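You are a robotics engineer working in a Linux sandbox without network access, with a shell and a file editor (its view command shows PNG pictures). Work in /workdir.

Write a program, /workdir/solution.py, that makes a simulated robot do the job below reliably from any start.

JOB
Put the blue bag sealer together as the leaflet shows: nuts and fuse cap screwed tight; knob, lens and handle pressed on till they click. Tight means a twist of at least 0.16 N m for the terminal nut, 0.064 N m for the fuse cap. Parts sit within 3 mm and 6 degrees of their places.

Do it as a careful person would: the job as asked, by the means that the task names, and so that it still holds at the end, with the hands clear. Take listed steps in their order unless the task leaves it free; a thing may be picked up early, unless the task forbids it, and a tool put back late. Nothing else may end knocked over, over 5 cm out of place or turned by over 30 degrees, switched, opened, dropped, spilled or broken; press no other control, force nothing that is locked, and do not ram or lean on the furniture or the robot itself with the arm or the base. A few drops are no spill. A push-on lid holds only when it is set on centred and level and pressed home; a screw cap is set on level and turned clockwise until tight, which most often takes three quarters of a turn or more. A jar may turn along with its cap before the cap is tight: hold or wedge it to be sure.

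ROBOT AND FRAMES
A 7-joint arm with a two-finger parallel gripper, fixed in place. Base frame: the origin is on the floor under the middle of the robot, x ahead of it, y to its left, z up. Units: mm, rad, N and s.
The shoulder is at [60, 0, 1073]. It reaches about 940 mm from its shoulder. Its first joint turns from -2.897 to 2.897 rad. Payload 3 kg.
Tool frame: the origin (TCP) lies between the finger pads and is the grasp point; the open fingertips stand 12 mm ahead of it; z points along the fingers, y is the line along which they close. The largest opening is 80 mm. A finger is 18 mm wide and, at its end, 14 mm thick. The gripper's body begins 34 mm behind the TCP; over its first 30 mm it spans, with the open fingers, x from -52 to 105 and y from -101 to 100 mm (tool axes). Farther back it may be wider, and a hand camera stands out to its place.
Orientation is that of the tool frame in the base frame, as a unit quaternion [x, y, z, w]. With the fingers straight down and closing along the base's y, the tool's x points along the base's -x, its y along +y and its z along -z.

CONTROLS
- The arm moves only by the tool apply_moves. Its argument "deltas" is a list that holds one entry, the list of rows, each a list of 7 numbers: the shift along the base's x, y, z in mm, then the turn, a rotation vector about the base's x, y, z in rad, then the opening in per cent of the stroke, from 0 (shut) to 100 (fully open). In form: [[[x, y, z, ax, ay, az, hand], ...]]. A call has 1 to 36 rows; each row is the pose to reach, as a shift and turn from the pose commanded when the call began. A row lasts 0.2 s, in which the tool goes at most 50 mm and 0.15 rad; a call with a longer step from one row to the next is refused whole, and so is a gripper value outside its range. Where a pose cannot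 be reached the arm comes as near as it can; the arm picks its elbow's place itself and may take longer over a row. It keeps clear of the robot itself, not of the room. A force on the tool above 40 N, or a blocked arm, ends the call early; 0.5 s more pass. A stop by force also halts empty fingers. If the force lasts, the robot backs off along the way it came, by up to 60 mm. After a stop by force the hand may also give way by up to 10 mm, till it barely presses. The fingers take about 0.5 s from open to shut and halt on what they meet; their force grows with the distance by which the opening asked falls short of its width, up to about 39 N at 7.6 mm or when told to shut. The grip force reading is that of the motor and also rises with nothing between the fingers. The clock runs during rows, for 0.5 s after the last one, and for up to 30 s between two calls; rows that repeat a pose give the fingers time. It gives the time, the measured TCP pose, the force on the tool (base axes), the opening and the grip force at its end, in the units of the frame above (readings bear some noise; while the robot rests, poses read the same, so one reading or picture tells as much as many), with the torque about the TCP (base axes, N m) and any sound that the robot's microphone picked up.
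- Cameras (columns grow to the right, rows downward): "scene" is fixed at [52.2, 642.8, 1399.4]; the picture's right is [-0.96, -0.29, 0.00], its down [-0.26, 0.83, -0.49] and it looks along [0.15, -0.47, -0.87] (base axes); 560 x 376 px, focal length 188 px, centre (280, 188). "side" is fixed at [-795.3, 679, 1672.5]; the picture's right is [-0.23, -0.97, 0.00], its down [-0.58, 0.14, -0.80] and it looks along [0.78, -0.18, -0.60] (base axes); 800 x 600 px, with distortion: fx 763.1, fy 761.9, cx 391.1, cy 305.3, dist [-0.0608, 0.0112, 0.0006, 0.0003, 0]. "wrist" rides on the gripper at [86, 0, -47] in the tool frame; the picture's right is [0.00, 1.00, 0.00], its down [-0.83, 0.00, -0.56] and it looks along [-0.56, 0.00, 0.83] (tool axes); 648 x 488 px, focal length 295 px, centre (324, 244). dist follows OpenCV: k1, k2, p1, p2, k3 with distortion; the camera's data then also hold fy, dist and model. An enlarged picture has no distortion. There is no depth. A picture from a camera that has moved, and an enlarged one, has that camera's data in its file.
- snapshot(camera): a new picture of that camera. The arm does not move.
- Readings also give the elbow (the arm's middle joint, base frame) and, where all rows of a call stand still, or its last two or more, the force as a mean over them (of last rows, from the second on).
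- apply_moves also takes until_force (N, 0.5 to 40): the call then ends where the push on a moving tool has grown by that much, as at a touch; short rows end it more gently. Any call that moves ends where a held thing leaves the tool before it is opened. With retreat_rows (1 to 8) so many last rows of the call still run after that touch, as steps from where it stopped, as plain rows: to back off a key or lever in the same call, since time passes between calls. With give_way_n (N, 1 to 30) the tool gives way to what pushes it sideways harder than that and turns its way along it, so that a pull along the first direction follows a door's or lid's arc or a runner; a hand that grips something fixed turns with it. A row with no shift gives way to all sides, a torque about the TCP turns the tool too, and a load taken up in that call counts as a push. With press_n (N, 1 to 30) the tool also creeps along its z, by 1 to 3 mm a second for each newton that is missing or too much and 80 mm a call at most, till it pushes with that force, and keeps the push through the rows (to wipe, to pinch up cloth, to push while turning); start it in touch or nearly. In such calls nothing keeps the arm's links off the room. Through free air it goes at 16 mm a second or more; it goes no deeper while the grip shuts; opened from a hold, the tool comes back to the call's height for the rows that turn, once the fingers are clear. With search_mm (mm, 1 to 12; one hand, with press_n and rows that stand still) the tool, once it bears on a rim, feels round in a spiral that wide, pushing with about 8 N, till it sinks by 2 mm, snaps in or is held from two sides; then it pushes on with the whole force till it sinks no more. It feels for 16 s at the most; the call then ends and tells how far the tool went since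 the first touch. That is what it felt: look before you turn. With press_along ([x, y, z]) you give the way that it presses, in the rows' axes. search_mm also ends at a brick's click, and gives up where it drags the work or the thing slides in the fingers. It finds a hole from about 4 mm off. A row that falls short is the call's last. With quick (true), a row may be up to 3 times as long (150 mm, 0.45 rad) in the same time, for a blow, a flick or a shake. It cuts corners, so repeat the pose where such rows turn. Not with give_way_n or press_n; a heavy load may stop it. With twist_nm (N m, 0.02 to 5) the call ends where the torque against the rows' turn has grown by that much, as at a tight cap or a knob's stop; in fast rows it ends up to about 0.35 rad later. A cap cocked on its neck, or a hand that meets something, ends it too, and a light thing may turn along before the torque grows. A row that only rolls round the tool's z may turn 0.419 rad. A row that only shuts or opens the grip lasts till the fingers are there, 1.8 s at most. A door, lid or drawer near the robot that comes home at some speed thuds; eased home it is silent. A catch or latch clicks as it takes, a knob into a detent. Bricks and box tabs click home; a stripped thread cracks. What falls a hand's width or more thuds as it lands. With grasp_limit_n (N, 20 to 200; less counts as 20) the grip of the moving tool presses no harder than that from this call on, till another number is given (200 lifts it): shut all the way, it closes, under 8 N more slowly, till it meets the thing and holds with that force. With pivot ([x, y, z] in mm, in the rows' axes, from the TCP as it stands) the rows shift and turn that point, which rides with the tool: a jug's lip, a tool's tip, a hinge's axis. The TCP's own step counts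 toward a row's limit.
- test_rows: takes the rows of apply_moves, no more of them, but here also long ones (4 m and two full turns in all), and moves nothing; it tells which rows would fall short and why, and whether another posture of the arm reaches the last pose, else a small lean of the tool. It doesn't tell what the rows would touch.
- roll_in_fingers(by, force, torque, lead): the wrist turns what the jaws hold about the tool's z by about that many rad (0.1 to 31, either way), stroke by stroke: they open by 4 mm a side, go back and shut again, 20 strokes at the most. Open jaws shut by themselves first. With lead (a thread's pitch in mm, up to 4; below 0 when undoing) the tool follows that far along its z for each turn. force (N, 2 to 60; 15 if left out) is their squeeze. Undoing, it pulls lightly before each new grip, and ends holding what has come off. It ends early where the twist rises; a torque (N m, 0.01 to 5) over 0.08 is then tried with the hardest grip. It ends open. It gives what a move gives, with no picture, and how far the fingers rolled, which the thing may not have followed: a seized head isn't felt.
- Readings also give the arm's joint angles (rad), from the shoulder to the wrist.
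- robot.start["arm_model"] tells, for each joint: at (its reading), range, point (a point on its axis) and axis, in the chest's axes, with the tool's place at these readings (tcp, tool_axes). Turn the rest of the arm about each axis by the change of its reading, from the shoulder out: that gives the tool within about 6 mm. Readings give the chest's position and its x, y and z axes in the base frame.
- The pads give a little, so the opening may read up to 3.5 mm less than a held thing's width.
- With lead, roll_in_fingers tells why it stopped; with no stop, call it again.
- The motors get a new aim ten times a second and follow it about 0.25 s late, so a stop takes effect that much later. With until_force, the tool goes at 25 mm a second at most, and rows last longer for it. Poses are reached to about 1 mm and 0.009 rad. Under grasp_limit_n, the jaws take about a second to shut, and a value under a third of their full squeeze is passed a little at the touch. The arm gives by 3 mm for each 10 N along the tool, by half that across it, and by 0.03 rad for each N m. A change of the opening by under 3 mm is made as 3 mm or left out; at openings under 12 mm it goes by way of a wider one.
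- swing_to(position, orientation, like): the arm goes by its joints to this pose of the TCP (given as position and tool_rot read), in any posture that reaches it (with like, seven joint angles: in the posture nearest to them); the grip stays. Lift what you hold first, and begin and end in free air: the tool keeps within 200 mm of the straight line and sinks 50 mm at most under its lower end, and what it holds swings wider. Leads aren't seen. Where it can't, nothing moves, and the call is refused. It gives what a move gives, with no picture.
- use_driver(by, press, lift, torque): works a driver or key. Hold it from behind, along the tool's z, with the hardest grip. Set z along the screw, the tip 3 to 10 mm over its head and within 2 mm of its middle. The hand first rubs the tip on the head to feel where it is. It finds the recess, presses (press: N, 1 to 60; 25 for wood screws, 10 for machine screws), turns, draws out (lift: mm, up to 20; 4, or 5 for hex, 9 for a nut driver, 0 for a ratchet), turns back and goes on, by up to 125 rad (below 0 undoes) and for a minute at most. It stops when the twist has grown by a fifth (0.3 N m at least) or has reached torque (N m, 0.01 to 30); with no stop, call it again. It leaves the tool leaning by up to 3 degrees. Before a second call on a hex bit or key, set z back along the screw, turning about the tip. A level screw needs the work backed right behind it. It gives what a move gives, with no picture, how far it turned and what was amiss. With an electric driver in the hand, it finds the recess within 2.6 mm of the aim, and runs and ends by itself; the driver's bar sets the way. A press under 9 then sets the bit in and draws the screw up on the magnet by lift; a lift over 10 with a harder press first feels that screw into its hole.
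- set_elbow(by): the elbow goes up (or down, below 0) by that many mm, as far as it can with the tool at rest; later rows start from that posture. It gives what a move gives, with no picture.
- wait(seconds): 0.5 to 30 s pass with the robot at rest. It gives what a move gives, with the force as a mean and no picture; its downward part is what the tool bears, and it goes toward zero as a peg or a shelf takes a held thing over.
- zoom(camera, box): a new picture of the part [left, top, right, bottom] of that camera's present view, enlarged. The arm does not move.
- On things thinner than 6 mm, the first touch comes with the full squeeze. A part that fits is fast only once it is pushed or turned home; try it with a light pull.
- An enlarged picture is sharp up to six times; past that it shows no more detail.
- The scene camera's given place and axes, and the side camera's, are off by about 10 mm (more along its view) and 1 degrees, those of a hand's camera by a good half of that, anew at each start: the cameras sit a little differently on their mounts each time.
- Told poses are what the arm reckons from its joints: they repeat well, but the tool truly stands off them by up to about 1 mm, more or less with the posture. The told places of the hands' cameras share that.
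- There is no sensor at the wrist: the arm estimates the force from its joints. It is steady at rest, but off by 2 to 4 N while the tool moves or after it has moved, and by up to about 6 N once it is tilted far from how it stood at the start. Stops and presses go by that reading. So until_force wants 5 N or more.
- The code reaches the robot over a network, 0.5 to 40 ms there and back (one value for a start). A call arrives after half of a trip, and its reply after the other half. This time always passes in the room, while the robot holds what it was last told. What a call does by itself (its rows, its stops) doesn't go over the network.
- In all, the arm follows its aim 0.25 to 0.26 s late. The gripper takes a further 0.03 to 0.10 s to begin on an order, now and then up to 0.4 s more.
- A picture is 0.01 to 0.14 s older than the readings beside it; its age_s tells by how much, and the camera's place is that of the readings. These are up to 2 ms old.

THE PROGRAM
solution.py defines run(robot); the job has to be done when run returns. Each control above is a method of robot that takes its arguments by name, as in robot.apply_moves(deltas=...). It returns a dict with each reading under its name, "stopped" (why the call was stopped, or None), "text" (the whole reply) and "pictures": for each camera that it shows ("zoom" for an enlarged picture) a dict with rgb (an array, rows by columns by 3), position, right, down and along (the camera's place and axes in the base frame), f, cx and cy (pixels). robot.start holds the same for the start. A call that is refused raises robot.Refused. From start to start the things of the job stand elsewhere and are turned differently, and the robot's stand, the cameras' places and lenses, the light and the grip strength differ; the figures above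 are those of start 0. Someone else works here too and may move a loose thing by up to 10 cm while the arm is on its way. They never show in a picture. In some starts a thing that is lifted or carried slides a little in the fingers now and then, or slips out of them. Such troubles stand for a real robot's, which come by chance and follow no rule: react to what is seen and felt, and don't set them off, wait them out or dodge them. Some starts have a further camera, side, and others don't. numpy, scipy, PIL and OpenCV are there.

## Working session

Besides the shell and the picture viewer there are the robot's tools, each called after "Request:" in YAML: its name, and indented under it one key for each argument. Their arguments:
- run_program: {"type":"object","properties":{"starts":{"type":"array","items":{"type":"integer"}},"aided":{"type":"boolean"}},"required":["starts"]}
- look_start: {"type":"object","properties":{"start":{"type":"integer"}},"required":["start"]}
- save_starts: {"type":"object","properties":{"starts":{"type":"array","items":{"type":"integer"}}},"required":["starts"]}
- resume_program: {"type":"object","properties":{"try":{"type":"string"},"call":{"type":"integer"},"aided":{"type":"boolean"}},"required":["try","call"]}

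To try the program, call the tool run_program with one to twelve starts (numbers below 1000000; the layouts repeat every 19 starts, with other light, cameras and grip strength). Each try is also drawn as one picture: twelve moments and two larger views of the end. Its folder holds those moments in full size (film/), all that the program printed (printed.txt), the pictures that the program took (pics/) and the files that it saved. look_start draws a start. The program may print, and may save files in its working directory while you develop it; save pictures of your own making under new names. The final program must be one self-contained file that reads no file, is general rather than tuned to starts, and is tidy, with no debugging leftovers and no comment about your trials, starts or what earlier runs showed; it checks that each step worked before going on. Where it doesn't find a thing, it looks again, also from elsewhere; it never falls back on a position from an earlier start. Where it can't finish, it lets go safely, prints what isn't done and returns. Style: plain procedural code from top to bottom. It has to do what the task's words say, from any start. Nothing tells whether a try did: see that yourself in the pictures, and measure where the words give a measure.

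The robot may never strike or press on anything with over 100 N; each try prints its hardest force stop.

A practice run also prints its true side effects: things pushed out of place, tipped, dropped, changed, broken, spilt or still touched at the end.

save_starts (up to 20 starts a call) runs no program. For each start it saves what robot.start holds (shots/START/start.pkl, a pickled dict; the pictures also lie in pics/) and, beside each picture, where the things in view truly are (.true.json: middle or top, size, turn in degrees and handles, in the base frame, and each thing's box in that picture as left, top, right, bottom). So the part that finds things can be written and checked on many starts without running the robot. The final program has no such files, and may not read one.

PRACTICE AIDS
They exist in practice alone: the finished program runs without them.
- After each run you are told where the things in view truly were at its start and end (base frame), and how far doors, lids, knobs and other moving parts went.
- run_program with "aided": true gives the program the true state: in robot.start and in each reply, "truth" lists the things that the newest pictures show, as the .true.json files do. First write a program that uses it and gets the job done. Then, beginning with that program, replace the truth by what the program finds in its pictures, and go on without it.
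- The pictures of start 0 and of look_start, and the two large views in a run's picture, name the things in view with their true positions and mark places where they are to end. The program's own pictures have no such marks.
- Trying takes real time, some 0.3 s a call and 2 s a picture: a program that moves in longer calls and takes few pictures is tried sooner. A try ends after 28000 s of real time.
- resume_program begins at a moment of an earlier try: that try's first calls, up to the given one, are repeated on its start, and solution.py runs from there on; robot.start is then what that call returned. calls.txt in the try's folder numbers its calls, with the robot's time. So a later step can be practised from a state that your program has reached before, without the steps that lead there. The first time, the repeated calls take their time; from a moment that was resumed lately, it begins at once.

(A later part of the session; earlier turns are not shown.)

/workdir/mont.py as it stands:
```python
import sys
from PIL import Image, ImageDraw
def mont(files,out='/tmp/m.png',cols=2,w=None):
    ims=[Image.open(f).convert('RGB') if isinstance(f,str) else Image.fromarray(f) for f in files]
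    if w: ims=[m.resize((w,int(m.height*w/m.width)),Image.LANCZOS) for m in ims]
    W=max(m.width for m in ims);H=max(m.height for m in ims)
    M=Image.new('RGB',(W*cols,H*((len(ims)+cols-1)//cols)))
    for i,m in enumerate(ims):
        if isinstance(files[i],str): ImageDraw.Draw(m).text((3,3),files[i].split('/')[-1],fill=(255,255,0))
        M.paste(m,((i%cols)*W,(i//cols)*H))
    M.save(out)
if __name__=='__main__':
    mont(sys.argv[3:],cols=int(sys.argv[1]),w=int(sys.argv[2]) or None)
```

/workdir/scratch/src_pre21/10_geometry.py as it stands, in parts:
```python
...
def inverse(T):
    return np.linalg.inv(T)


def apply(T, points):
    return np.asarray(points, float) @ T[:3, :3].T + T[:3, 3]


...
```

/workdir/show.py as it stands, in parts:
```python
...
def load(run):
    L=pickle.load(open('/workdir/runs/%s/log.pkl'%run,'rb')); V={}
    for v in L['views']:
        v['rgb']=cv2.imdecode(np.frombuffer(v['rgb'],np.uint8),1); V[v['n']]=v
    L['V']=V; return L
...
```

```bash
cd /workdir && ./py rep.py 022 5 | cut -c1-150 | head -150
```

```text
===== 022_start1
 ## pressure arm
    held#393 True 0.35 0.59 [-3.9 -0.6 2.3] [ 2 158 1] w 35.9
    held#405 True 0.50 0.51 [-0.4 0.1 -0.3] [ 0 41 -2] w 35.9
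 ## handle
    INSPECT handle False 0.66 0.66 0.55 0.61 [8.9 0.8 9.3] [ 0 -89 -18]
    TRUE arm handle [110.6 9.7 114.7] yaw -1 tilt 0 [105. 125.]
    held#471 True 0.62 0.65 [-0.9 -0. 0.4] [ 2 75 -2] w 45.5
    held#473 True 0.66 0.65 [-2.9 0.2 0.7] [ 0 30 2] w 45.5
    INSPECT handle False 0.64 0.64 0.41 0.84 [-0.1 6.6 0.2] [-2 23 11]
   TROUBLE the handle does not sit right
   END ['handle'] real 1089
===== 022_start5
 ## strip cover
    held#210 True 0.69 0.68 [-2. 0.1 -7.7] [ 2 -23 1] w 27.5
 ## lamp lens
    grip False w 79.5 force 0.1 at [ 404.5 -136.1 62.9 heading 1.62 wrist -0.02
    grip False w 80.0 force 0.1 at [ 403. -138.5 64.4 heading 1.62 wrist -0.02
    grip False w 80.0 force 0.1 at [ 402. -138.9 64.3 heading 1.62 wrist -0.02
    grip False w 80.0 force 0.1 at [ 400.5 -137.7 71. heading 2.41 wrist 0.77
    grip False w 79.5 force 0.0 at [ 400.4 -138.6 70.7 heading 0.58 wrist -1.06
   TROUBLE the lamp lens does not sit right
 ## hinge pin
    look#516 False 0.32 0.33 None at None
    grip False w 79.8 force 0.2 at [371.3 -20.1 154.8 heading 1.56 wrist -0.22
    !! LOOK_FOR hinge pin
 ## handle
    look#553 False 0.23 0.32 None at None
    grip False w 80.0 force 0.1 at [269.4 18. 157.6 heading 3.14 wrist 1.19
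    !! LOOK_FOR handle
    INSPECT handle False 0.78 0.78 0.76 0.71 [-0.4 1.2 -1.4] [ 4 30 0]
    TRUE arm handle [110.5 12.3 115.2] yaw 1 tilt 0 [105. 125.]
   TROUBLE the handle does not sit right
   END ['lamp lens', 'handle'] real 1327
===== 022_start7
 ## heating element
    INSPECT element False 0.65 0.65 0.14 0.36 None
    TRUE heating element [ 36.5 52.8 117.2] yaw 0 tilt 0 [117. 119.]
    !! LOOK_FOR heating element
    #97 apply {} [331.9 97.4 319.1] F [0.9, -0.6, -0.6] w 79.8 | out of reach, approached as far as the arm can: row 19 (row 19:
    #101 apply {} [331. 99.9 329.4] F [0.7, -1.7, -1.1] w 79.8 | out of reach, approached as far as the arm can: row 7 (row 7: t
   TROUBLE the heating element is not in sight
 ## fuse
    look#150 False 0.59 0.60 None at None
    grip False w 79.8 force 0.1 at [ 415.8 -146.6 170.9 heading 1.85 wrist 0.05
    !! LOOK_FOR fuse
    #197 apply {} [ -0. 97. 222.8] F [0.6, -0.4, -1.3] w 79.8 | out of reach, approached as far as the arm can: row 8 (row 8: th
    #201 apply {} [198.1 171.2 248.6] F [1.6, -0.8, -0.1] w 79.8 | out of reach, approached as far as the arm can: row 2 (row 2:
   TROUBLE the fuse is not in sight
 ## timer knob
    grip False w 79.8 force 0.1 at [348.9 -91.1 85.2 heading 2.09 wrist 0.15
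    grip False w 79.4 force 0.0 at [348.1 -91.8 91.3 heading 1.04 wrist -0.90
    grip False w 79.8 force 0.0 at [348.9 -89.9 83.4 heading 3.14 wrist 1.20
    grip False w 79.8 force 0.0 at [349.4 -89.9 84.9 heading 2.62 wrist 0.68
    look#286 False 0.23 0.18 None at None
   TROUBLE the timer knob is not in sight
 ## pressure arm
    INSPECT arm False 0.62 0.62 0.76 0.76 [ 0. 0.3 -1.4] [ 9 10 3]
    TRUE blue pressure arm [ 1.5 12.5 91.8] yaw 0 tilt 1 [ 68. 116.]
    INSPECT arm False 0.62 0.62 0.73 0.73 [ 0.1 0.9 -1.4] [ 5 10 0]
    TRUE blue pressure arm [ 1.4 12.2 91.8] yaw 0 tilt 1 [ 68. 116.]
    INSPECT arm False 0.60 0.60 0.73 0.73 [-1. 0.6 0.8] [ 9 28 -2]
   TROUBLE the pressure arm does not sit right
   END ['heating element', 'terminal nut by the hinge', 'terminal nut at the free end', 'strip cover', 'back clamp rail', 'front
===== 022_start10
 ## heating element
    grip False w 80.0 force 0.1 at [-251.4 -87.8 63.3 heading 3.14 wrist 0.21
    look#53 False 0.01 0.01 None at None
    grip False w 80.0 force 0.1 at [-251.8 -87.9 154.2 heading 3.14 wrist 0.21
    !! LOOK_FOR heating element
   TROUBLE the heating element is not in sight
 ## fuse
    #134 apply {'grasp_limit_n': 200} [ 358.2 -135. 35.2] F [0.9, 1.7, -0.4] w 5.0 | heard: thud, thud
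 ## pressure arm
   TROUBLE the pressure arm is out of reach
   END ['heating element', 'terminal nut by the hinge', 'terminal nut at the free end', 'strip cover', 'back clamp rail', 'front
===== 022_start11
 ## heating element
    held#67 True 0.82 0.63 [ 0. 0.1 -2.3] [ 1 -32 0] w 4.8
 ## strip cover
    held#200 True 0.64 0.64 [ 0.5 0. -3. ] [ 0 -69 -1] w 27.8
 ## front clamp rail
    #247 apply {} [-269.8 60.8 74.4] F [0.5, 0.7, -1.6] w 0.0 | stopped in row 8: the held thing left the tool
    transport False [-269.8 60.8 74.4] 2.1s
    !! LOOK_FOR front clamp rail
    held#275 True 0.58 0.80 [ 0.4 -0.1 -2.1] [ 0 -62 -1] w 12.0
 ## pressure arm
    held#417 True 0.63 0.63 [-0.1 -0.2 -2.8] [-1 4 3] w 35.8
 ## hinge pin
    held#439 True 0.60 0.60 [ 0.2 -0.5 0.1] [59 0 -5] w 14.2
    held#447 False 0.25 0.25 [ 0. -0. 0.] [0 0 0] w 14.2
 ## handle
    held#470 True 0.51 0.51 [-2.3 0.3 0.8] [-1 -2 -1] w 45.5
    INSPECT handle False 0.63 0.63 0.49 0.50 [-1. -1.6 -2. ] [-10 37 24]
    TRUE arm handle [108.8 10.7 114.8] yaw 0 tilt 0 [105. 125.]
    INSPECT handle False 0.63 0.63 0.64 0.56 [-0.7 -1.3 -1.5] [ 3 31 -6]
    TRUE arm handle [108.9 10.6 114.5] yaw 0 tilt 0 [105. 125.]
   TROUBLE the sealer's case is not in sight
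   END ['handle'] real 1118
===== 022_start12
 ## fuse cap
    grip False w 80.0 force 0.0 at [418.8 -71.4 72.6 heading 3.13 wrist 1.30
    look#295 False 0.13 0.13 None at None
    grip False w 80.0 force 0.0 at [418.8 -70.6 162.1 heading 2.10 wrist 0.27
    !! LOOK_FOR fuse cap
 ## pressure arm
    held#429 True 0.65 0.63 [-1.8 0.3 -2.9] [-2 36 4] w 35.8
 ## handle
    INSPECT handle False 0.70 0.70 0.65 0.65 [5.3 0.3 4.2] [ 0 -45 -8]
    TRUE arm handle [110. 9.9 113.8] yaw 0 tilt 0 [105. 125.]
    INSPECT handle False 0.69 0.69 0.63 0.63 [2.2 0.9 1.2] [ 0 -30 -3]
    TRUE arm handle [110.2 11.7 113.7] yaw 0 tilt 0 [105. 125.]
    INSPECT handle False 0.70 0.70 0.51 0.51 [ 7.5 -1.6 6.8] [ -9 -83 10]
   TROUBLE the handle does not sit right
   END ['handle'] real 1035
===== 022_start14
 ## heating element
    INSPECT element False 0.73 0.73 0.19 0.38 None
    TRUE heating element [ 35.8 -26.2 118.4] yaw 0 tilt 0 [117. 119.]
    !! LOOK_FOR heating element
    #107 apply {} [-236.9 74.9 173.3] F [-1.4, -6.2, -2.4] w 80.0 | out of reach, approached as far as the arm can: row 16 (row 
    #109 apply {} [-247.9 73.9 174.2] F [-2.7, -2.3, -0.7] w 80.0 | out of reach, approached as far as the arm can: row 1 (row 1
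   TROUBLE the heating element is not in sight
 ## fuse
    look#160 False 0.53 0.57 None at None
    grip False w 80.0 force 0.1 at [379.6 -74.4 170.8 heading 1.88 wrist 0.03
    !! LOOK_FOR fuse
   TROUBLE the fuse is out of reach
 ## timer knob
    grip False w 80.0 force 0.1 at [248.4 -12.8 84.2 heading 2.61 wrist 0.55
    grip False w 79.6 force 0.1 at [248.9 -11.3 72.4 heading 0.53 wrist -1.54
    grip False w 80.0 force 0.0 at [249.5 -11.7 66.2 heading 1.58 wrist -0.49
    grip False w 79.8 force 0.0 at [249.2 -12.9 72.5 heading 2.10 wrist 0.04
    grip False w 80.0 force 0.1 at [250.1 -8.9 72.8 heading -3.14 wrist 1.08
   TROUBLE the timer knob does not sit right
 ## lamp lens
    grip False w 80.0 force 0.3 at [ 349.8 -106. 70.7 heading 1.58 wrist -0.29
    grip False w 80.0 force 0.2 at [ 349.2 -110.2 70.6 heading 1.31 wrist -0.55
    grip False w 80.0 force 0.0 at [ 348.4 -105.9 70.7 heading 2.09 wrist 0.22
    grip False w 79.8 force 0.1 at [ 347.8 -110.3 70.9 heading 1.31 wrist -0.56
    grip False w 79.8 force 0.0 at [ 346. -108.9 70.8 heading 2.61 wrist 0.74
   TROUBLE the lamp lens does not sit right
 ## pressure arm
    grip False w 79.6 force 0.0 at [ 0.8 -116. 85. heading -3.01 wrist 0.81
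    INSPECT arm False 0.70 0.70 0.77 0.78 [ 0.1 0.3 -1.3] [ 3 10 4]
    TRUE blue pressure arm [ 0.4 12.4 92.4] yaw 1 tilt 1 [ 68. 116.]
    grip False w 80.0 force 0.0 at [ 22.3 12.1 152.7 heading -3.14 wrist 0.74
    INSPECT arm False 0.67 0.67 0.81 0.81 [-0.3 -0.6 -1.3] [ 3 11 -3]
   TROUBLE the pressure arm does not sit right
   END ['heating element', 'terminal nut by the hinge', 'terminal nut at the free end', 'strip cover', 'back clamp rail', 'front
```

```bash
cd /workdir && nproc && free -g && grep -n "## handle" -A60 runs/022_start1/dev.txt | cut -c1-200 | head -70
```

```text
2
               total        used        free      shared  buff/cache   available
Mem:               3           0           3           0           0           3
Swap:              0           0           0
310:## handle
311-   choice [ 0.  0. 17.] direct cost 2 lean/roll -0.00 -0.00 pitch 0.00 head -3.09 swing 0.0 gap 7.0 low 10.2 0.0s
312-   look#433 True 0.79 0.79 [-0.6  0.  -1.2] [ 0  0 -1] at [257.7  -5.4   3.9] [ 0  0 51]
313-   choice [ 0.  0. 17.] direct cost 2 lean/roll -0.00 -0.00 pitch -0.00 head -3.09 swing 0.0 gap 5.7 low 9.0 0.0s
314-   look#435 True 0.70 0.65 [-0.   0.1 -0.1] [0 0 0] at [257.6  -5.3   3.8] [ 0  1 51]
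315-  grip True w 45.5 force 33.0 at [257.5  -6.3  20.8 heading -3.09 wrist 1.23
316-   held#440 True 0.69 0.69 [-1.1  0.1  1.1] [ 2 -6 -4] w 45.5
317-   transport True [108.5  11.1 139.3] 3.6s
318-   held#442 True 0.59 0.59 [ 0.1 -0.2 -0.4] [3 3 1] w 45.5
319-   case#442 True 0.55 0.52 [0.2 0.3 0.1] [0 0 1]
320-   held#444 True 0.60 0.60 [-0. -0. -0.] [ 2  0 -1] w 45.5
321-   case#444 True 0.59 0.59 [ 0.3 -0.   0. ] [0 0 1]
322-   held#447 True 0.61 0.61 [-0.1  0.   0.1] [ 0  3 -4] w 45.5
323-  set_on True [0.5 0.5 1. ]
324-  #450 apply {'until_force': 25} [109.2  14.  121.5] F [-6.4, -4.0, 31.6] w 45.5 | heard: snap
325-   held#452 True 0.59 0.59 [-0.2  0.2 -0.1] [ -1 -26  -2] w 45.5
326-   case#452 True 0.55 0.55 [-0.2  0.3  0.1] [ 0  0 -1]
327-   held#454 True 0.57 0.57 [0.5 0.  0.2] [-1 -2  0] w 45.5
328-   case#454 True 0.55 0.55 [-0.1 -0.3  0.1] [0 0 1]
329-   case#460 True 0.66 0.66 [ 0.2 -0.1  0.1] [0 0 0]
330-   seat#460 15.5 0.66 0.66 0.55 0.61 [8.9 0.8 9.3] [  0 -89 -18]
331-  INSPECT handle False 0.66 0.66 0.55 0.61 [8.9 0.8 9.3] [  0 -89 -18]
332-   TRUE arm handle [110.6   9.7 114.7] yaw -1 tilt 0 [105. 125.]
333-   choice [ 0.  0. 17.] direct cost 2 lean/roll -0.00 -0.00 pitch 0.09 head 3.12 swing 0.0 gap 12.7 low 119.5 0.0s
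334-   look#462 True 0.68 0.67 [-10.3  -3.5  -9.1] [12 91  9] at [109.2   9.5 105.3] [12  2 -9]
335-   choice [ 0.  0. 17.] direct cost 2 lean/roll -0.00 -0.00 pitch -0.00 head 3.13 swing 0.0 gap 4.7 low 109.8 0.0s
336-   look#464 True 0.61 0.56 [-0.3  0.1 -0.4] [ 0  0 -3] at [108.9   9.6 104.8] [ 12   3 -12]
337-  grip True w 45.5 force 33.0 at [107.9  10.2 121.5 heading 3.13 wrist 0.95
338-   held#469 True 0.59 0.60 [-0.8 -0.1  0.2] [ 3 33 -5] w 45.5
339-   transport True [106.3  11.8 142. ] 1.5s
340-   held#471 True 0.62 0.65 [-0.9 -0.   0.4] [ 2 75 -2] w 45.5
341-   case#471 True 0.65 0.65 [ 1.1 -0.2 -0.1] [ 0  0 -1]
342-   held#473 True 0.66 0.65 [-2.9  0.2  0.7] [ 0 30  2] w 45.5
343-   case#473 True 0.69 0.69 [ 1.8  0.3 -0. ] [ 0  0 -2]
344-   held#475 True 0.58 0.59 [-1.1 -0.   0.2] [ 1 40  5] w 45.5
345-   case#475 True 0.75 0.75 [ 0.6  0.4 -0.2] [ 0  0 -1]
346-   held#477 True 0.62 0.63 [-0.7  0.1  0.1] [ 0 37  5] w 45.5
347-   case#477 True 0.77 0.77 [-0.1  0.1  0.2] [ 0  0 -1]
348-   held#479 True 0.58 0.58 [-0.1  0.1  0.1] [ 4 37  7] w 45.5
349-   case#479 True 0.74 0.74 [0.  0.3 0.2] [ 0  0 -1]
350-  #480 apply {'until_force': 8.0} [110.5  19.2 123.7] F [-4.3, -3.3, -2.8] w 45.8 | heard: pop stopped in row 7: touch
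351-   held#482 True 0.62 0.62 [-1.1 -0.1  0.1] [ 3 -2  3] w 45.5
352-  set_on True [4.7 7.9 1.8]
353-   case#487 True 0.64 0.64 [-0.  -0.4 -0. ] [0 0 2]
354-   seat#487 7.1 0.64 0.64 0.41 0.84 [-0.1  6.6  0.2] [-2 23 11]
355-  INSPECT handle False 0.64 0.64 0.41 0.84 [-0.1  6.6  0.2] [-2 23 11]
356-   TRUE arm handle [110.7  18.9 115.6] yaw 1 tilt 1 [106. 127.]
357-   choice [ 0.  0. 17.] direct cost 2 lean/roll -0.00 -0.00 pitch -0.02 head -3.13 swing 0.0 gap 4.2 low 111.0 0.0s
358-   look#489 True 0.72 0.72 [ 6.   1.6 11.5] [  1 -40  -6] at [115.9  20.3 117.5] [ -1 -18   5]
359-   choice [ 0.  0. 17.] direct cost 2 lean/roll -0.00 -0.00 pitch 0.02 head -3.14 swing 0.0 gap 14.6 low 122.4 0.0s
360-   look#491 True 0.60 0.63 [ -6.2  -1.4 -10.4] [1 1 1] at [110.   18.9 107. ] [  0 -17   6]
361-  grip True w 45.5 force 33.1 at [109.8  19.  124.  heading -3.13 wrist 0.97
362-   case#499 True 0.65 0.65 [-0.   0.2 -0.2] [0 0 0]
363-   seat#499 7.4 0.65 0.65 0.38 0.82 [-0.   6.6  0.2] [-3 24 18]
364-  INSPECT handle False 0.65 0.65 0.38 0.82 [-0.   6.6  0.2] [-3 24 18]
365-   TRUE arm handle [110.7  18.8 115.8] yaw 1 tilt 1 [106. 127.]
366-   choice [ 0.  0. 17.] direct cost 2 lean/roll -0.00 -0.00 pitch -0.02 head -3.12 swing 0.0 gap 4.2 low 110.9 0.0s
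367-   look#501 True 0.70 0.70 [ 6.7  1.8 12.6] [ 11 -51 -10] at [116.8  20.5 118.6] [  8 -27   9]
368-   choice [ 0.  0. 17.] direct cost 2 lean/roll -0.00 -0.00 pitch 0.03 head -3.13 swing 0.0 gap 14.6 low 123.1 0.0s
369-   look#503 True 0.61 0.68 [ -6.9  -1.5 -11.4] [ 0 57  1] at [110.2  19.  107. ] [ 8 31 10]
370-  grip True w 45.5 force 33.2 at [110.8  18.7 124.2 heading -3.13 wrist 0.98
```

```bash
cd /workdir && ./py show.py 022_start1 460:handle 487:handle 454:arm 435:handle
```

```text
460 [('handle', 0.55, 'fit_near_or_far'), ('handle', 0.61, 'fit_near_or_far')]
487 [('handle', 0.41, 'fit_near_or_far'), ('handle', 0.84, 'fit_near_or_far')]
454 [('arm', 0.69, 'see_work')]
435 [('handle', 0.7, 'pin_down'), ('handle', 0.65, 'pin_down')]
```

View /tmp/m.png

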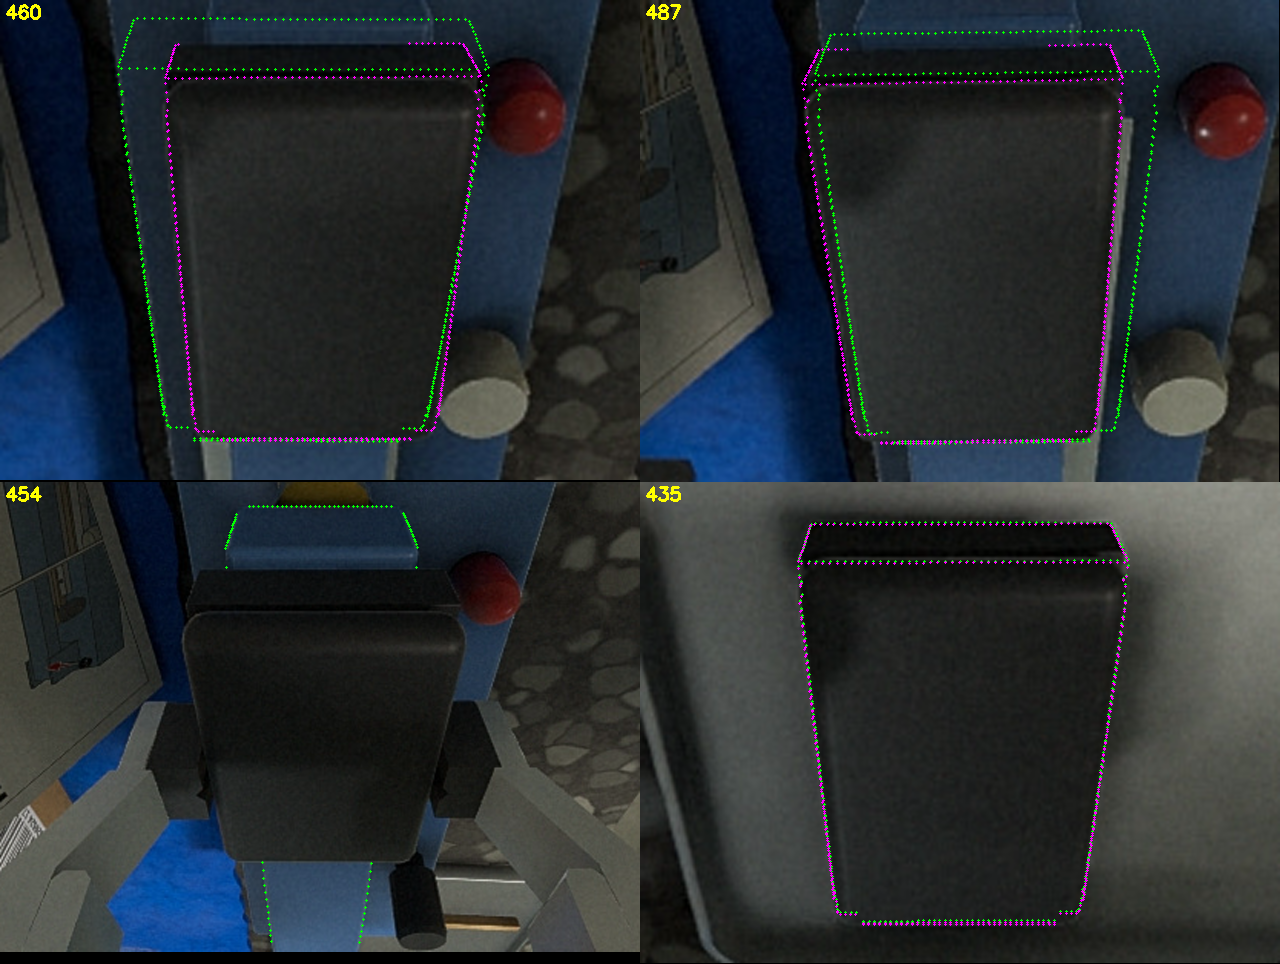

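```bash
cd /workdir && sed -n 445,462p runs/022_start1/calls.txt | cut -c1-220; cat > scratch/t_hand.py <<'E'
import sys
sys.argv=['x']
from show import *
np.set_printoptions(suppress=True,precision=1,linewidth=200)
for s,ns in ((1,range(440,466)),(12,range(455,480)),(5,range(570,610)),(16,range(430,520))):
    L=load('022_start%d'%s); C=L['job']['case']
    print('start',s)
    for n in ns:
        if n in L['V']:
            v=L['V'][n]; tr={t['name']:t for t in v['truth']}
            if 'arm handle' not in tr or 'blue sealer case' not in tr: continue
            c=tr['blue sealer case']; 
            h=apply(inverse(C),tr['arm handle']['centre'])
            if h[2]<100: continue
            print(n,'tool',apply(inverse(C),v['tool'][:3,3]),'handle',h,'case',apply(inverse(C),c['centre']),'arm',apply(inverse(C),tr['blue pressure arm']['centre']) if 'blue pressure arm' in tr else '')
E
./py scratch/t_hand.py | head -70
```

```text
445 1121.0 s apply_moves
446 1121.9 s apply_moves
447 1121.9 s snapshot
448 1125.5 s apply_moves
449 1126.4 s apply_moves
450 1130.7 s apply_moves
451 1131.6 s apply_moves
452 1131.6 s snapshot
453 1133.5 s apply_moves
454 1133.5 s snapshot
455 1135.2 s apply_moves
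456 1136.8 s apply_moves
457 1138.9 s apply_moves
458 1140.0 s apply_moves
459 1141.0 s apply_moves
460 1141.0 s snapshot
461 1143.0 s apply_moves
462 1143.1 s snapshot
start 1
442 tool [104.2  10.5 138.8] handle [106.5  10.3 132.7] case [-3.1 -0.6 54.8] arm [-3.1 12.1 92.8]
444 tool [105.5  11.6 136.6] handle [107.9  11.7 129.7] case [-3.1 -0.6 54.8] arm [-3.1 12.1 92.8]
447 tool [105.5  12.1 122.7] handle [107.2  12.5 115.7] case [-3.1 -0.6 54.8] arm [-3.1 12.1 92.8]
452 tool [105.4  14.  121.2] handle [107.2  13.9 114.7] case [-3.1 -0.6 54.8] arm [-2.4 12.8 92.8]
454 tool [105.2  12.6 121.1] handle [107.2  12.5 114.7] case [-3.1 -0.6 54.8] arm [-2.4 12.8 92.8]
460 tool [107.1  12.1 173.3] handle [107.2   9.6 114.7] case [-3.1 -0.6 54.8] arm [-3.1 10.7 92.8]
462 tool [113.4  12.  266.7] handle [107.2   9.6 114.7] case [-3.1 -0.6 54.8] arm [-3.1 10.7 92.8]
464 tool [105.3   9.  167.2] handle [107.2   9.6 114.7] case [-3.1 -0.6 54.8] arm [-3.1 10.7 92.8]
start 12
466 tool [103.5  12.2 138.3] handle [102.6  11.6 131.3] case [-7.8 -1.4 54.3] arm [-7.2 11.3 92.3]
468 tool [104.   11.4 136. ] handle [103.4  10.9 129.3] case [-7.8 -1.4 54.3] arm [-7.2 11.3 92.3]
470 tool [103.5  12.7 137. ] handle [103.3  12.3 129.3] case [-7.8 -1.4 54.3] arm [-7.2 11.3 92.3]
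472 tool [103.8  12.  136.9] handle [103.3  12.3 129.3] case [-7.8 -1.4 54.3] arm [-7.2 11.3 92.3]
474 tool [103.6  11.7 123.3] handle [102.6  11.6 116.3] case [-7.8 -1.4 54.3] arm [-7.2 11.3 92.3]
479 tool [103.4  13.5 121.5] handle [102.5  13.  114.3] case [-7.2 -0.7 54.3] arm [-7.9 12.  92.3]
start 5
576 tool [104.2  11.3 139.9] handle [106.   10.5 133.4] case [-4.8 -1.8 55. ] arm [-4.6 11.  93. ]
578 tool [104.6  13.2 136.5] handle [105.9  11.9 130.4] case [-4.8 -1.8 55. ] arm [-4.6 11.  93. ]
581 tool [104.   14.  123.9] handle [105.8  13.3 117.4] case [-4.8 -1.8 55. ] arm [-4.6 11.  94. ]
586 tool [103.8  14.2 120.2] handle [105.1  14.  115.4] case [-4.8 -1.8 55. ] arm [-4.7 12.4 93. ]
588 tool [103.8  13.2 120.5] handle [105.2  12.6 115.4] case [-4.8 -1.8 55. ] arm [-5.4 11.7 93. ]
594 tool [104.4  12.4 173.5] handle [105.3  11.2 115.4] case [-4.8 -1.8 55. ] arm [-4.6 11.  93. ]
596 tool [104.4  12.  256.8] handle [105.3  11.2 115.4] case [-4.8 -1.8 55. ] arm [-4.6 11.  93. ]
598 tool [102.1  11.9 159.3] handle [105.3  11.2 115.4] case [-4.8 -1.8 55. ] arm [-4.6 11.  93. ]
603 tool [ 99.2  11.6 139.9] handle [101.   10.8 137.3] case [-4.8 -1.8 55. ] arm [ -6.1  10.9 106. ]
605 tool [102.2  11.9 138.5] handle [103.8  11.  136.4] case [-2.  -1.5 55. ] arm [ -3.9  10.4 105. ]
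607 tool [104.3  14.6 132.1] handle [105.8  13.3 129.4] case [-2.  -1.5 55. ] arm [ -3.4  12.6 102. ]
609 tool [104.3  14.1 131.9] handle [105.8  13.3 129.4] case [-2.  -1.5 55. ] arm [ -2.6  11.9 101. ]
start 16
438 tool [107.6  11.4 139.7] handle [109.1  12.3 132.1] case [-0.6  0.3 55.1] arm [-0.9 13.2 93.1]
440 tool [108.1  12.3 136.6] handle [109.1  13.3 129.1] case [-0.6  0.3 55.1] arm [-0.9 13.2 93.1]
442 tool [108.4  11.5 137.6] handle [110.1  12.3 130.1] case [-0.6  0.3 55.1] arm [-0.9 13.2 93.1]
444 tool [108.7  12.5 124. ] handle [110.1  13.3 117.1] case [-0.6  0.3 55.1] arm [ 0.1 13.2 93.1]
449 tool [108.7  14.2 122.1] handle [110.   15.3 115.1] case [-0.6  0.3 55.1] arm [ 0.  14.2 93.1]
451 tool [108.3  12.3 122.1] handle [110.1  13.3 115.1] case [-0.6  0.3 55.1] arm [ 0.1 13.2 93.1]
457 tool [109.6  11.9 173.3] handle [110.2  11.3 115.1] case [-0.6  0.3 55.1] arm [ 0.1 12.2 93.1]
459 tool [112.6  11.1 261.7] handle [110.2  11.3 115.1] case [-0.6  0.3 55.1] arm [ 0.1 12.2 93.1]
461 tool [110.1  10.  169.5] handle [110.2  11.3 115.1] case [-0.6  0.3 55.1] arm [ 0.1 12.2 93.1]
469 tool [109.5  11.3 173.3] handle [110.1  12.3 115.1] case [-0.6  0.3 55.1] arm [ 0.1 12.2 93.1]
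471 tool [111.8  11.8 259.9] handle [110.1  12.3 115.1] case [-0.6  0.3 55.1] arm [ 0.1 12.2 93.1]
473 tool [103.2   9.9 159.8] handle [110.1  12.3 115.1] case [-0.6  0.3 55.1] arm [ 0.1 12.2 93.1]
481 tool [108.8  12.  173.2] handle [110.1  12.3 115.1] case [-0.6  0.3 55.1] arm [ 0.1 12.2 93.1]
483 tool [109.9  11.4 259.4] handle [110.1  12.3 115.1] case [-0.6  0.3 55.1] arm [ 0.1 12.2 93.1]
485 tool [106.2  10.2 159. ] handle [110.1  12.3 115.1] case [-0.6  0.3 55.1] arm [ 0.1 12.2 93.1]
493 tool [109.4  11.9 173.2] handle [109.2  11.3 115.1] case [-0.6  0.3 55.1] arm [-0.9 12.2 93.1]
495 tool [113.3  11.2 262.4] handle [109.2  11.3 115.1] case [-0.6  0.3 55.1] arm [-0.9 12.2 93.1]
497 tool [106.1   9.3 163. ] handle [109.2  11.3 115.1] case [-0.6  0.3 55.1] arm [-0.9 12.2 93.1]
505 tool [109.7  11.3 172.8] handle [109.2  11.3 115.1] case [-0.6  0.3 55.1] arm [-0.9 12.2 93.1]
507 tool [111.5  10.9 261.7] handle [109.2  11.3 115.1] case [-0.6  0.3 55.1] arm [-0.9 12.2 93.1]
509 tool [109.7  10.2 169.7] handle [109.2  11.3 115.1] case [-0.6  0.3 55.1] arm [-0.9 12.2 93.1]
517 tool [109.   10.9 172.4] handle [109.1  12.3 115.1] case [-0.6  0.3 55.1] arm [-0.9 12.2 93.1]
```

```bash
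cd /workdir && for s in 1 5 11 12 16; do echo == $s; grep -B1 "INSPECT" runs/022_start$s/dev.txt | grep -v "^--" | paste - - | awk '{ $1=""; print }' | sed -e 's/seat#//' -e 's/  */ /g' | awk '{printf "%s ", $1; for(i=1;i<=NF;i++) if($i=="INSPECT"){for(j=i+1;j<=NF;j++) if(j!=i+3 && j!=i+4) printf "%s ", $j}; print ""}' | head -14; done
```

```text
== 1
0.8 bar True 0.98 0.98 [-0.6 0.2 -0. ] [0 0 2] 
0.9 element True 0.92 0.95 [-0.8 -0. -0.4] [0 0 2] 
0.3 nut True 0.78 0.79 [ 0. 0.3 -0.1] [ 1 -2 0] 
0.5 nut True 0.77 0.76 [-0.2 0.3 -0.2] [2 5 0] 
1.2 cover True 0.87 0.87 [-0.7 -0.2 -0. ] [1 0 8] 
0.8 rail True 0.92 0.93 [ 0.6 -0.1 0.2] [ 0 -3 -2] 
0.3 rail True 0.94 0.94 [-0. -0.1 0. ] [ 0 -2 -1] 
0.8 fuse True 0.71 0.68 [-0.5 0.5 -0.4] [ 0 -1 0] 
0.5 cap True 0.51 0.52 [-0. 0.4 -0.1] [1 1 0] 
1.0 knob True 0.76 0.76 [ 0.1 -0.4 0.9] [-1 0 0] 
1.2 lens True 0.76 0.76 [-0.1 -1.1 0.6] [-5 -3 0] 
0.8 arm True 0.84 0.84 [ 0.4 -0.1 -0. ] [5 2 1] 
1.7 pin True 0.40 0.40 [-0.1 0.6 -1.5] [0 0 4] 
15.5 handle False 0.55 0.61 [8.9 0.8 9.3] [ 0 -89 -18] 
== 5
0.8 bar True 0.99 0.99 [ 0.2 0.8 -0.2] [0 1 0] 
0.6 element True 0.96 0.95 [ 0.2 0.3 -0.3] [0 0 1] 
0.2 nut True 0.85 0.84 [ 0. 0.1 -0.2] [0 0 0] 
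0.2 nut True 0.85 0.86 [-0.2 0.1 0.1] [0 1 0] 
0.8 cover True 0.91 0.91 [-0.5 0.6 0. ] [0 1 0] 
0.7 rail True 0.96 0.96 [ 0.6 0.1 -0.2] [0 1 1] 
1.0 rail True 0.97 0.96 [ 0.4 0.9 -0.1] [ 0 -1 0] 
0.6 fuse True 0.67 0.69 [-0.3 0.2 -0.5] [ 0 -1 0] 
0.4 cap True 0.69 0.69 [ 0.1 -0. 0.4] [2 1 0] 
0.7 knob True 0.81 0.81 [ 0.2 -0.2 0.6] [-1 -5 0] 
0.8 arm True 0.89 0.89 [ 0.5 0.6 -0. ] [ 1 1 -1] 
0.9 pin True 0.57 0.57 [-0.2 -0.2 -0.7] [0 0 6] 
2.8 handle False 0.76 0.71 [-0.4 1.2 -1.4] [ 4 30 0] 
6.0 handle False 0.61 0.83 [-0.3 5.7 -0.1] [-3 28 4] 
== 11
1.0 bar True 0.97 0.97 [0.6 0.3 0.3] [ 0 -2 -4] 
1.4 element True 0.88 0.91 [-0.2 -0.2 -0.8] [ 0 4 -3] 
0.3 nut True 0.79 0.79 [ 0.2 0.2 -0.1] [ 2 -2 0] 
0.4 nut True 0.78 0.77 [-0.1 0.3 -0.1] [ 4 -2 0] 
1.2 cover True 0.83 0.83 [ 1.1 -0.2 0.1] [ 2 1 -2] 
0.9 rail True 0.91 0.91 [ 0.7 -0.1 0.3] [ 0 -2 0] 
1.0 rail True 0.91 0.91 [0.7 0.1 0.4] [ 0 -4 -1] 
0.7 fuse True 0.70 0.70 [ 0.3 0.5 -0.4] [ 0 -1 0] 
1.0 cap True 0.55 0.56 [ 0.1 0.8 -0.5] [4 3 0] 
0.9 knob True 0.73 0.73 [ 0.1 -0.3 0.8] [0 2 0] 
0.8 lens True 0.78 0.73 [-0.2 -0.7 0.3] [-4 -5 0] 
2.2 arm True 0.81 0.81 [-0.3 -0.9 -0.1] [ 5 -1 -8] 
1.2 pin True 0.39 0.40 [-0.4 0.1 -0.9] [0 0 6] 
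3.9 handle False 0.49 0.50 [-1. -1.6 -2. ] [-10 37 24] 
== 12
1.1 bar True 0.98 0.98 [ 0.5 -0.4 0.4] [ 1 -2 4] 
1.5 element True 0.87 0.90 [-0.2 0. -0.9] [0 4 5] 
0.7 nut True 0.84 0.82 [ 0. 0.5 -0.5] [-1 -2 0] 
0.7 nut True 0.78 0.78 [-0.1 0.5 -0.4] [ 1 -1 0] 
0.6 cover True 0.86 0.86 [ 0.3 -0.3 -0.1] [ 1 1 -2] 
1.0 rail True 0.92 0.92 [ 0.8 -0. 0.2] [ 0 -3 -1] 
0.7 rail True 0.94 0.94 [0.6 0.1 0.2] [-1 -1 -3] 
0.2 fuse True 0.73 0.73 [ 0. -0. -0.1] [1 5 0] 
1.0 cap True 0.54 0.54 [ 0.3 0.8 -0.5] [ 1 -5 0] 
1.2 knob True 0.75 0.75 [ 0. -0.5 1. ] [0 0 0] 
1.2 lens True 0.75 0.74 [-0.2 -1. 0.5] [-3 -1 0] 
0.7 arm True 0.87 0.87 [ 0.1 -0. -0.2] [-3 2 -3] 
1.2 pin True 0.44 0.45 [ 0.3 0.2 -1.1] [-1 0 12] 
8.0 handle False 0.65 0.65 [5.3 0.3 4.2] [ 0 -45 -8] 
== 16
1.2 bar True 0.98 0.98 [-0.8 0.1 0.3] [ 0 -3 -6] 
0.7 element True 0.92 0.85 [-0.4 0. -0.1] [ 0 -1 -5] 
0.3 nut True 0.80 0.79 [ 0.1 0.2 -0.2] [ 1 -2 0] 
6.1 nut False 0.31 0.89 [-0.2 0.1 6.1] [2 2 0] 
0.7 nut True 0.80 0.82 [-0.1 0.5 -0.5] [ 1 -1 0] 
0.8 cover True 0.88 0.88 [-0.8 -0.1 0.1] [-1 0 2] 
0.9 rail True 0.95 0.95 [ 0.5 -0.1 0.3] [ 1 -5 1] 
0.8 rail True 0.94 0.94 [ 0.4 -0.2 0.3] [ 0 -5 1] 
0.7 fuse True 0.74 0.71 [-0.2 0.6 -0.2] [0 1 0] 
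0.9 cap True 0.62 0.61 [ 0.1 0.7 -0.5] [2 0 0] 
1.1 knob True 0.74 0.74 [ 0.2 -0.5 1. ] [ 0 -3 0] 
1.3 lens True 0.80 0.77 [-0.2 -1.1 0.7] [-5 -5 0] 
0.8 arm True 0.89 0.89 [ 0.3 0.1 -0.2] [2 2 3] 
1.3 pin True 0.45 0.45 [-0.2 0.1 -1. ] [-1 0 7] 
```

```bash
cd /workdir && grep -n "## terminal nut at" -A42 runs/022_start16/dev.txt | cut -c1-260 | sed -n 10,43p
```

```text
84-   case#131 True 0.82 0.82 [0.  0.1 0.4] [0 0 0]
85-   held#133 True 0.92 0.93 [ 0.1 -0.  -0.1] [ 0 -1  0] w 21.4
86-   case#133 True 0.79 0.79 [-0.2  0.1  0. ] [0 0 0]
87-  #134 apply {'until_force': 8.0} [145.3  11.1  90. ] F [-1.0, -0.8, 0.8] w 21.4 | stopped in row 7: touch
88-  #135 apply {'until_force': 8.0} [145.3  11.1  90. ] F [-0.5, -0.8, 0.5] w 21.4 | stopped in row 4: touch
89-   held#136 True 0.89 0.89 [-0.2  0.   0. ] [ 0 -2  0] w 21.4
90-  set_on True [ 0.4 -0.2  6. ]
91-   case#141 True 0.75 0.75 [ 0.  -0.5 -0.2] [ 0  0 -1]
92-   seat#141 6.1 0.75 0.75 0.31 0.89 [-0.2  0.1  6.1] [2 2 0]
93-  INSPECT nut False 0.75 0.75 0.31 0.89 [-0.2  0.1  6.1] [2 2 0]
94-   TRUE terminal nut [-75.8  12.7  76.2] yaw 52 tilt 0 [69. 82.]
95-   TRUE terminal nut [144.3  12.1  82.4] yaw 200 tilt 0 [75. 88.]
96-   choice [ 0.   0.  15.5] direct cost 0 lean/roll -0.00 -0.00 pitch -0.00 head 2.09 swing 0.0 gap 6.7 low 78.4 0.8s
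97-   look#143 True 0.86 0.85 [-0.1  0.3 -1. ] [0 0 0] at [144.7  12.4  74.1] [2 2 0]
98-   choice [ 0.   0.  15.5] direct cost 0 lean/roll -0.00 -0.00 pitch -0.00 head 2.09 swing 0.0 gap 6.8 low 77.4 0.7s
99-   look#145 True 0.88 0.91 [ 0.3 -0.6  1.6] [0 0 0] at [145.   11.9  75.7] [2 2 0]
100-  grip True w 21.8 force 38.1 at [145.3  12.   91.3 heading 2.10 wrist -0.12
101-  #149 roll_ {'by': 15.707963267948966, 'force': 20, 'torque': 0.19, 'lead': 1.0} [145.1  12.6  89.5] F [-1.7, 1.2, -0.4] w 34.9 | fingers rolled: 15.708 strokes: 7
102-   case#151 True 0.69 0.69 [0.  0.1 0.1] [0 0 0]
103-   seat#151 3.7 0.69 0.69 0.88 0.88 [-0.1  0.3  3.6] [3 3 0]
104-  #153 roll_ {'by': 15.707963267948966, 'force': 20, 'torque': 0.19, 'lead': 1.0} [144.9  11.6  86.5] F [-0.1, -0.1, -1.1] w 35.2 | fingers rolled: 15.708 strokes: 7
105-   case#155 True 0.70 0.70 [-0.4 -0.3  0.1] [ 0  0 -2]
106-   seat#155 1.2 0.70 0.70 0.88 0.88 [-0.1  0.1  1.2] [3 2 0]
107-  #157 roll_ {'by': 15.707963267948966, 'force': 20, 'torque': 0.19, 'lead': 1.0} [145.8  11.   84.4] F [-0.4, 0.3, -0.3] w 35.5 | fingers rolled: 6.632 strokes: 5 stopped: the twist at the wrist rose to the torque asked for
108-   case#159 True 0.71 0.71 [ 0.1 -0.4 -0.2] [ 0  0 -1]
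109-   seat#159 0.2 0.71 0.71 0.89 0.89 [-0.   0.1  0.2] [3 1 0]
110-  #171 roll_ {'by': 3.0, 'force': 20, 'torque': 0.19, 'lead': 1.0} [145.2  11.9  84.1] F [-1.1, 0.4, -0.6] w 34.6 | fingers rolled: 1.222 strokes: 3 stopped: the twist at the wrist rose to the torque asked for
111-   case#173 True 0.71 0.71 [-0.2  0.3  0.2] [0 0 1]
112-   seat#173 0.3 0.71 0.71 0.87 0.87 [-0.   0.   0.2] [3 0 0]
113-   case#189 True 0.77 0.77 [ 0.1 -0.4 -0.1] [ 0  0 -3]
114-   seat#189 0.7 0.77 0.77 0.80 0.82 [-0.1  0.5 -0.5] [ 1 -1  0]
115-  INSPECT nut True 0.77 0.77 0.80 0.82 [-0.1  0.5 -0.5] [ 1 -1  0]
116-   TRUE terminal nut [-75.4  12.1  76.1] yaw 53 tilt 0 [69. 82.]
117-   TRUE terminal nut [144.7  12.6  76.4] yaw 173 tilt 0 [69. 82.]
```

```bash
cd /workdir && grep -n "## lamp lens" -A16 runs/022_start5/dev.txt | cut -c1-220; grep spotted runs/022_start5/dev.txt | head -1; n=$(grep "## lamp lens" -A6 runs/022_start5/dev.txt | grep -o "look#[0-9]*" | cut -c6- | tr '\n' ' '); set -- $n; ./py show.py 022_start5 $1 $2 $2:lens; cp /tmp/m.png /tmp/m1.png;  ./py show.py 022_start14 160:fuse 160
```

```text
285:## lamp lens
286-   choice [ 0.  0. 15.] direct cost 74 lean/roll -0.00 -0.00 pitch 0.00 head 1.62 swing 0.0 gap -4.0 low 6.6 5.8s
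287-   look#388 True 0.68 0.71 [-0.3  0.5 -0.9] [0 0 0] at [ 404.4 -137.1    3.5] [-1 -1 52]
288-   choice [ 0.  0. 15.] direct cost 76 lean/roll -0.00 -0.00 pitch 0.00 head 1.62 swing 0.0 gap -4.5 low 5.7 10.2s
289-   look#390 True 0.78 0.88 [0.1 0.1 0.1] [0 0 0] at [ 404.5 -137.     3.6] [-1 -1 52]
290-  grip False w 79.5 force 0.1 at [ 404.5 -136.1   62.9 heading 1.62 wrist -0.02
291-   choice [ 0.  0. 15.] direct cost 75 lean/roll -0.00 -0.00 pitch 0.00 head 1.62 swing 0.0 gap -4.4 low 5.8 7.1s
292-   look#398 True 0.77 0.77 [-1.5 -1.1  0. ] [0 0 0] at [ 403.  -138.2    3.6] [-1 -1 52]
293-   choice [ 0.  0. 15.] direct cost 78 lean/roll -0.00 -0.00 pitch 0.00 head 1.62 swing 0.0 gap -5.7 low 5.8 4.8s
294-   look#400 True 0.79 0.84 [ 0.1 -0.4  1. ] [0 0 0] at [ 403.1 -138.6    4.6] [-1 -1 52]
295-  grip False w 80.0 force 0.1 at [ 403.  -138.5   64.4 heading 1.62 wrist -0.02
296-   choice [ 0. -0. 17.] direct cost 77 lean/roll -0.00 -0.00 pitch -0.00 head 1.88 swing 0.0 gap -3.7 low 8.7 6.7s
297-   look#408 True 0.77 0.76 [-1.9  0.7 -2.5] [0 0 0] at [ 401.2 -138.     2.1] [-1 -1 52]
298-   choice [ 0.  0. 15.] direct cost 81 lean/roll -0.00 -0.00 pitch 0.00 head 1.62 swing 0.0 gap -7.4 low 4.2 10.1s
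299-   look#410 True 0.75 0.80 [ 0.7 -1.1  2.4] [0 0 0] at [ 402.  -139.     4.4] [-1 -1 52]
300-  grip False w 80.0 force 0.1 at [ 402.  -138.9   64.3 heading 1.62 wrist -0.02
301-   choice [ 0. -0. 17.] direct cost 77 lean/roll -0.00 -0.00 pitch -0.00 head 1.88 swing 0.0 gap -3.8 low 8.6 7.2s
  spotted [('tray', (308, -53, 0, -0.05)), ('rack', (-321, -63, 0, 0.03)), ('stand', (365, -126, 4, -0.02)), ('bar', (-318, -147, 12, 0.03)), ('element', (-319, -105, 12, 0.03)), ('nut', (296, -51, 3, -0.0)), ('nut', (254, -120, 4, -0.0)), ('cover', (-320, -62, 12, 0.03)), ('rail', (-323, 23, 12, 0.03)), ('rail', (-322, -17, 12, 0.03)), ('fuse', (365, -126, 4, -0.02)), ('cap', (354, -84, 3, -0.0)), ('knob', (334, 19, 4, 0.0)), ('lens', (397, -152, 4, 0.0)), ('arm', (-7, -143, 0, 0.15)), ('pin', (371, -29, 17, -0.06)), ('handle', (270, 11, 5, -0.05))]
388 [('lens', 0.68, 'pin_down'), ('lens', 0.71, 'pin_down')]
390 [('lens', 0.78, 'pin_down'), ('lens', 0.88, 'pin_down')]
390 [('lens', 0.78, 'pin_down'), ('lens', 0.88, 'pin_down')]
160 [('fuse', 0.53, 'pin_down'), ('fuse', 0.57, 'pin_down')]
160 [('fuse', 0.53, 'pin_down'), ('fuse', 0.57, 'pin_down')]
```

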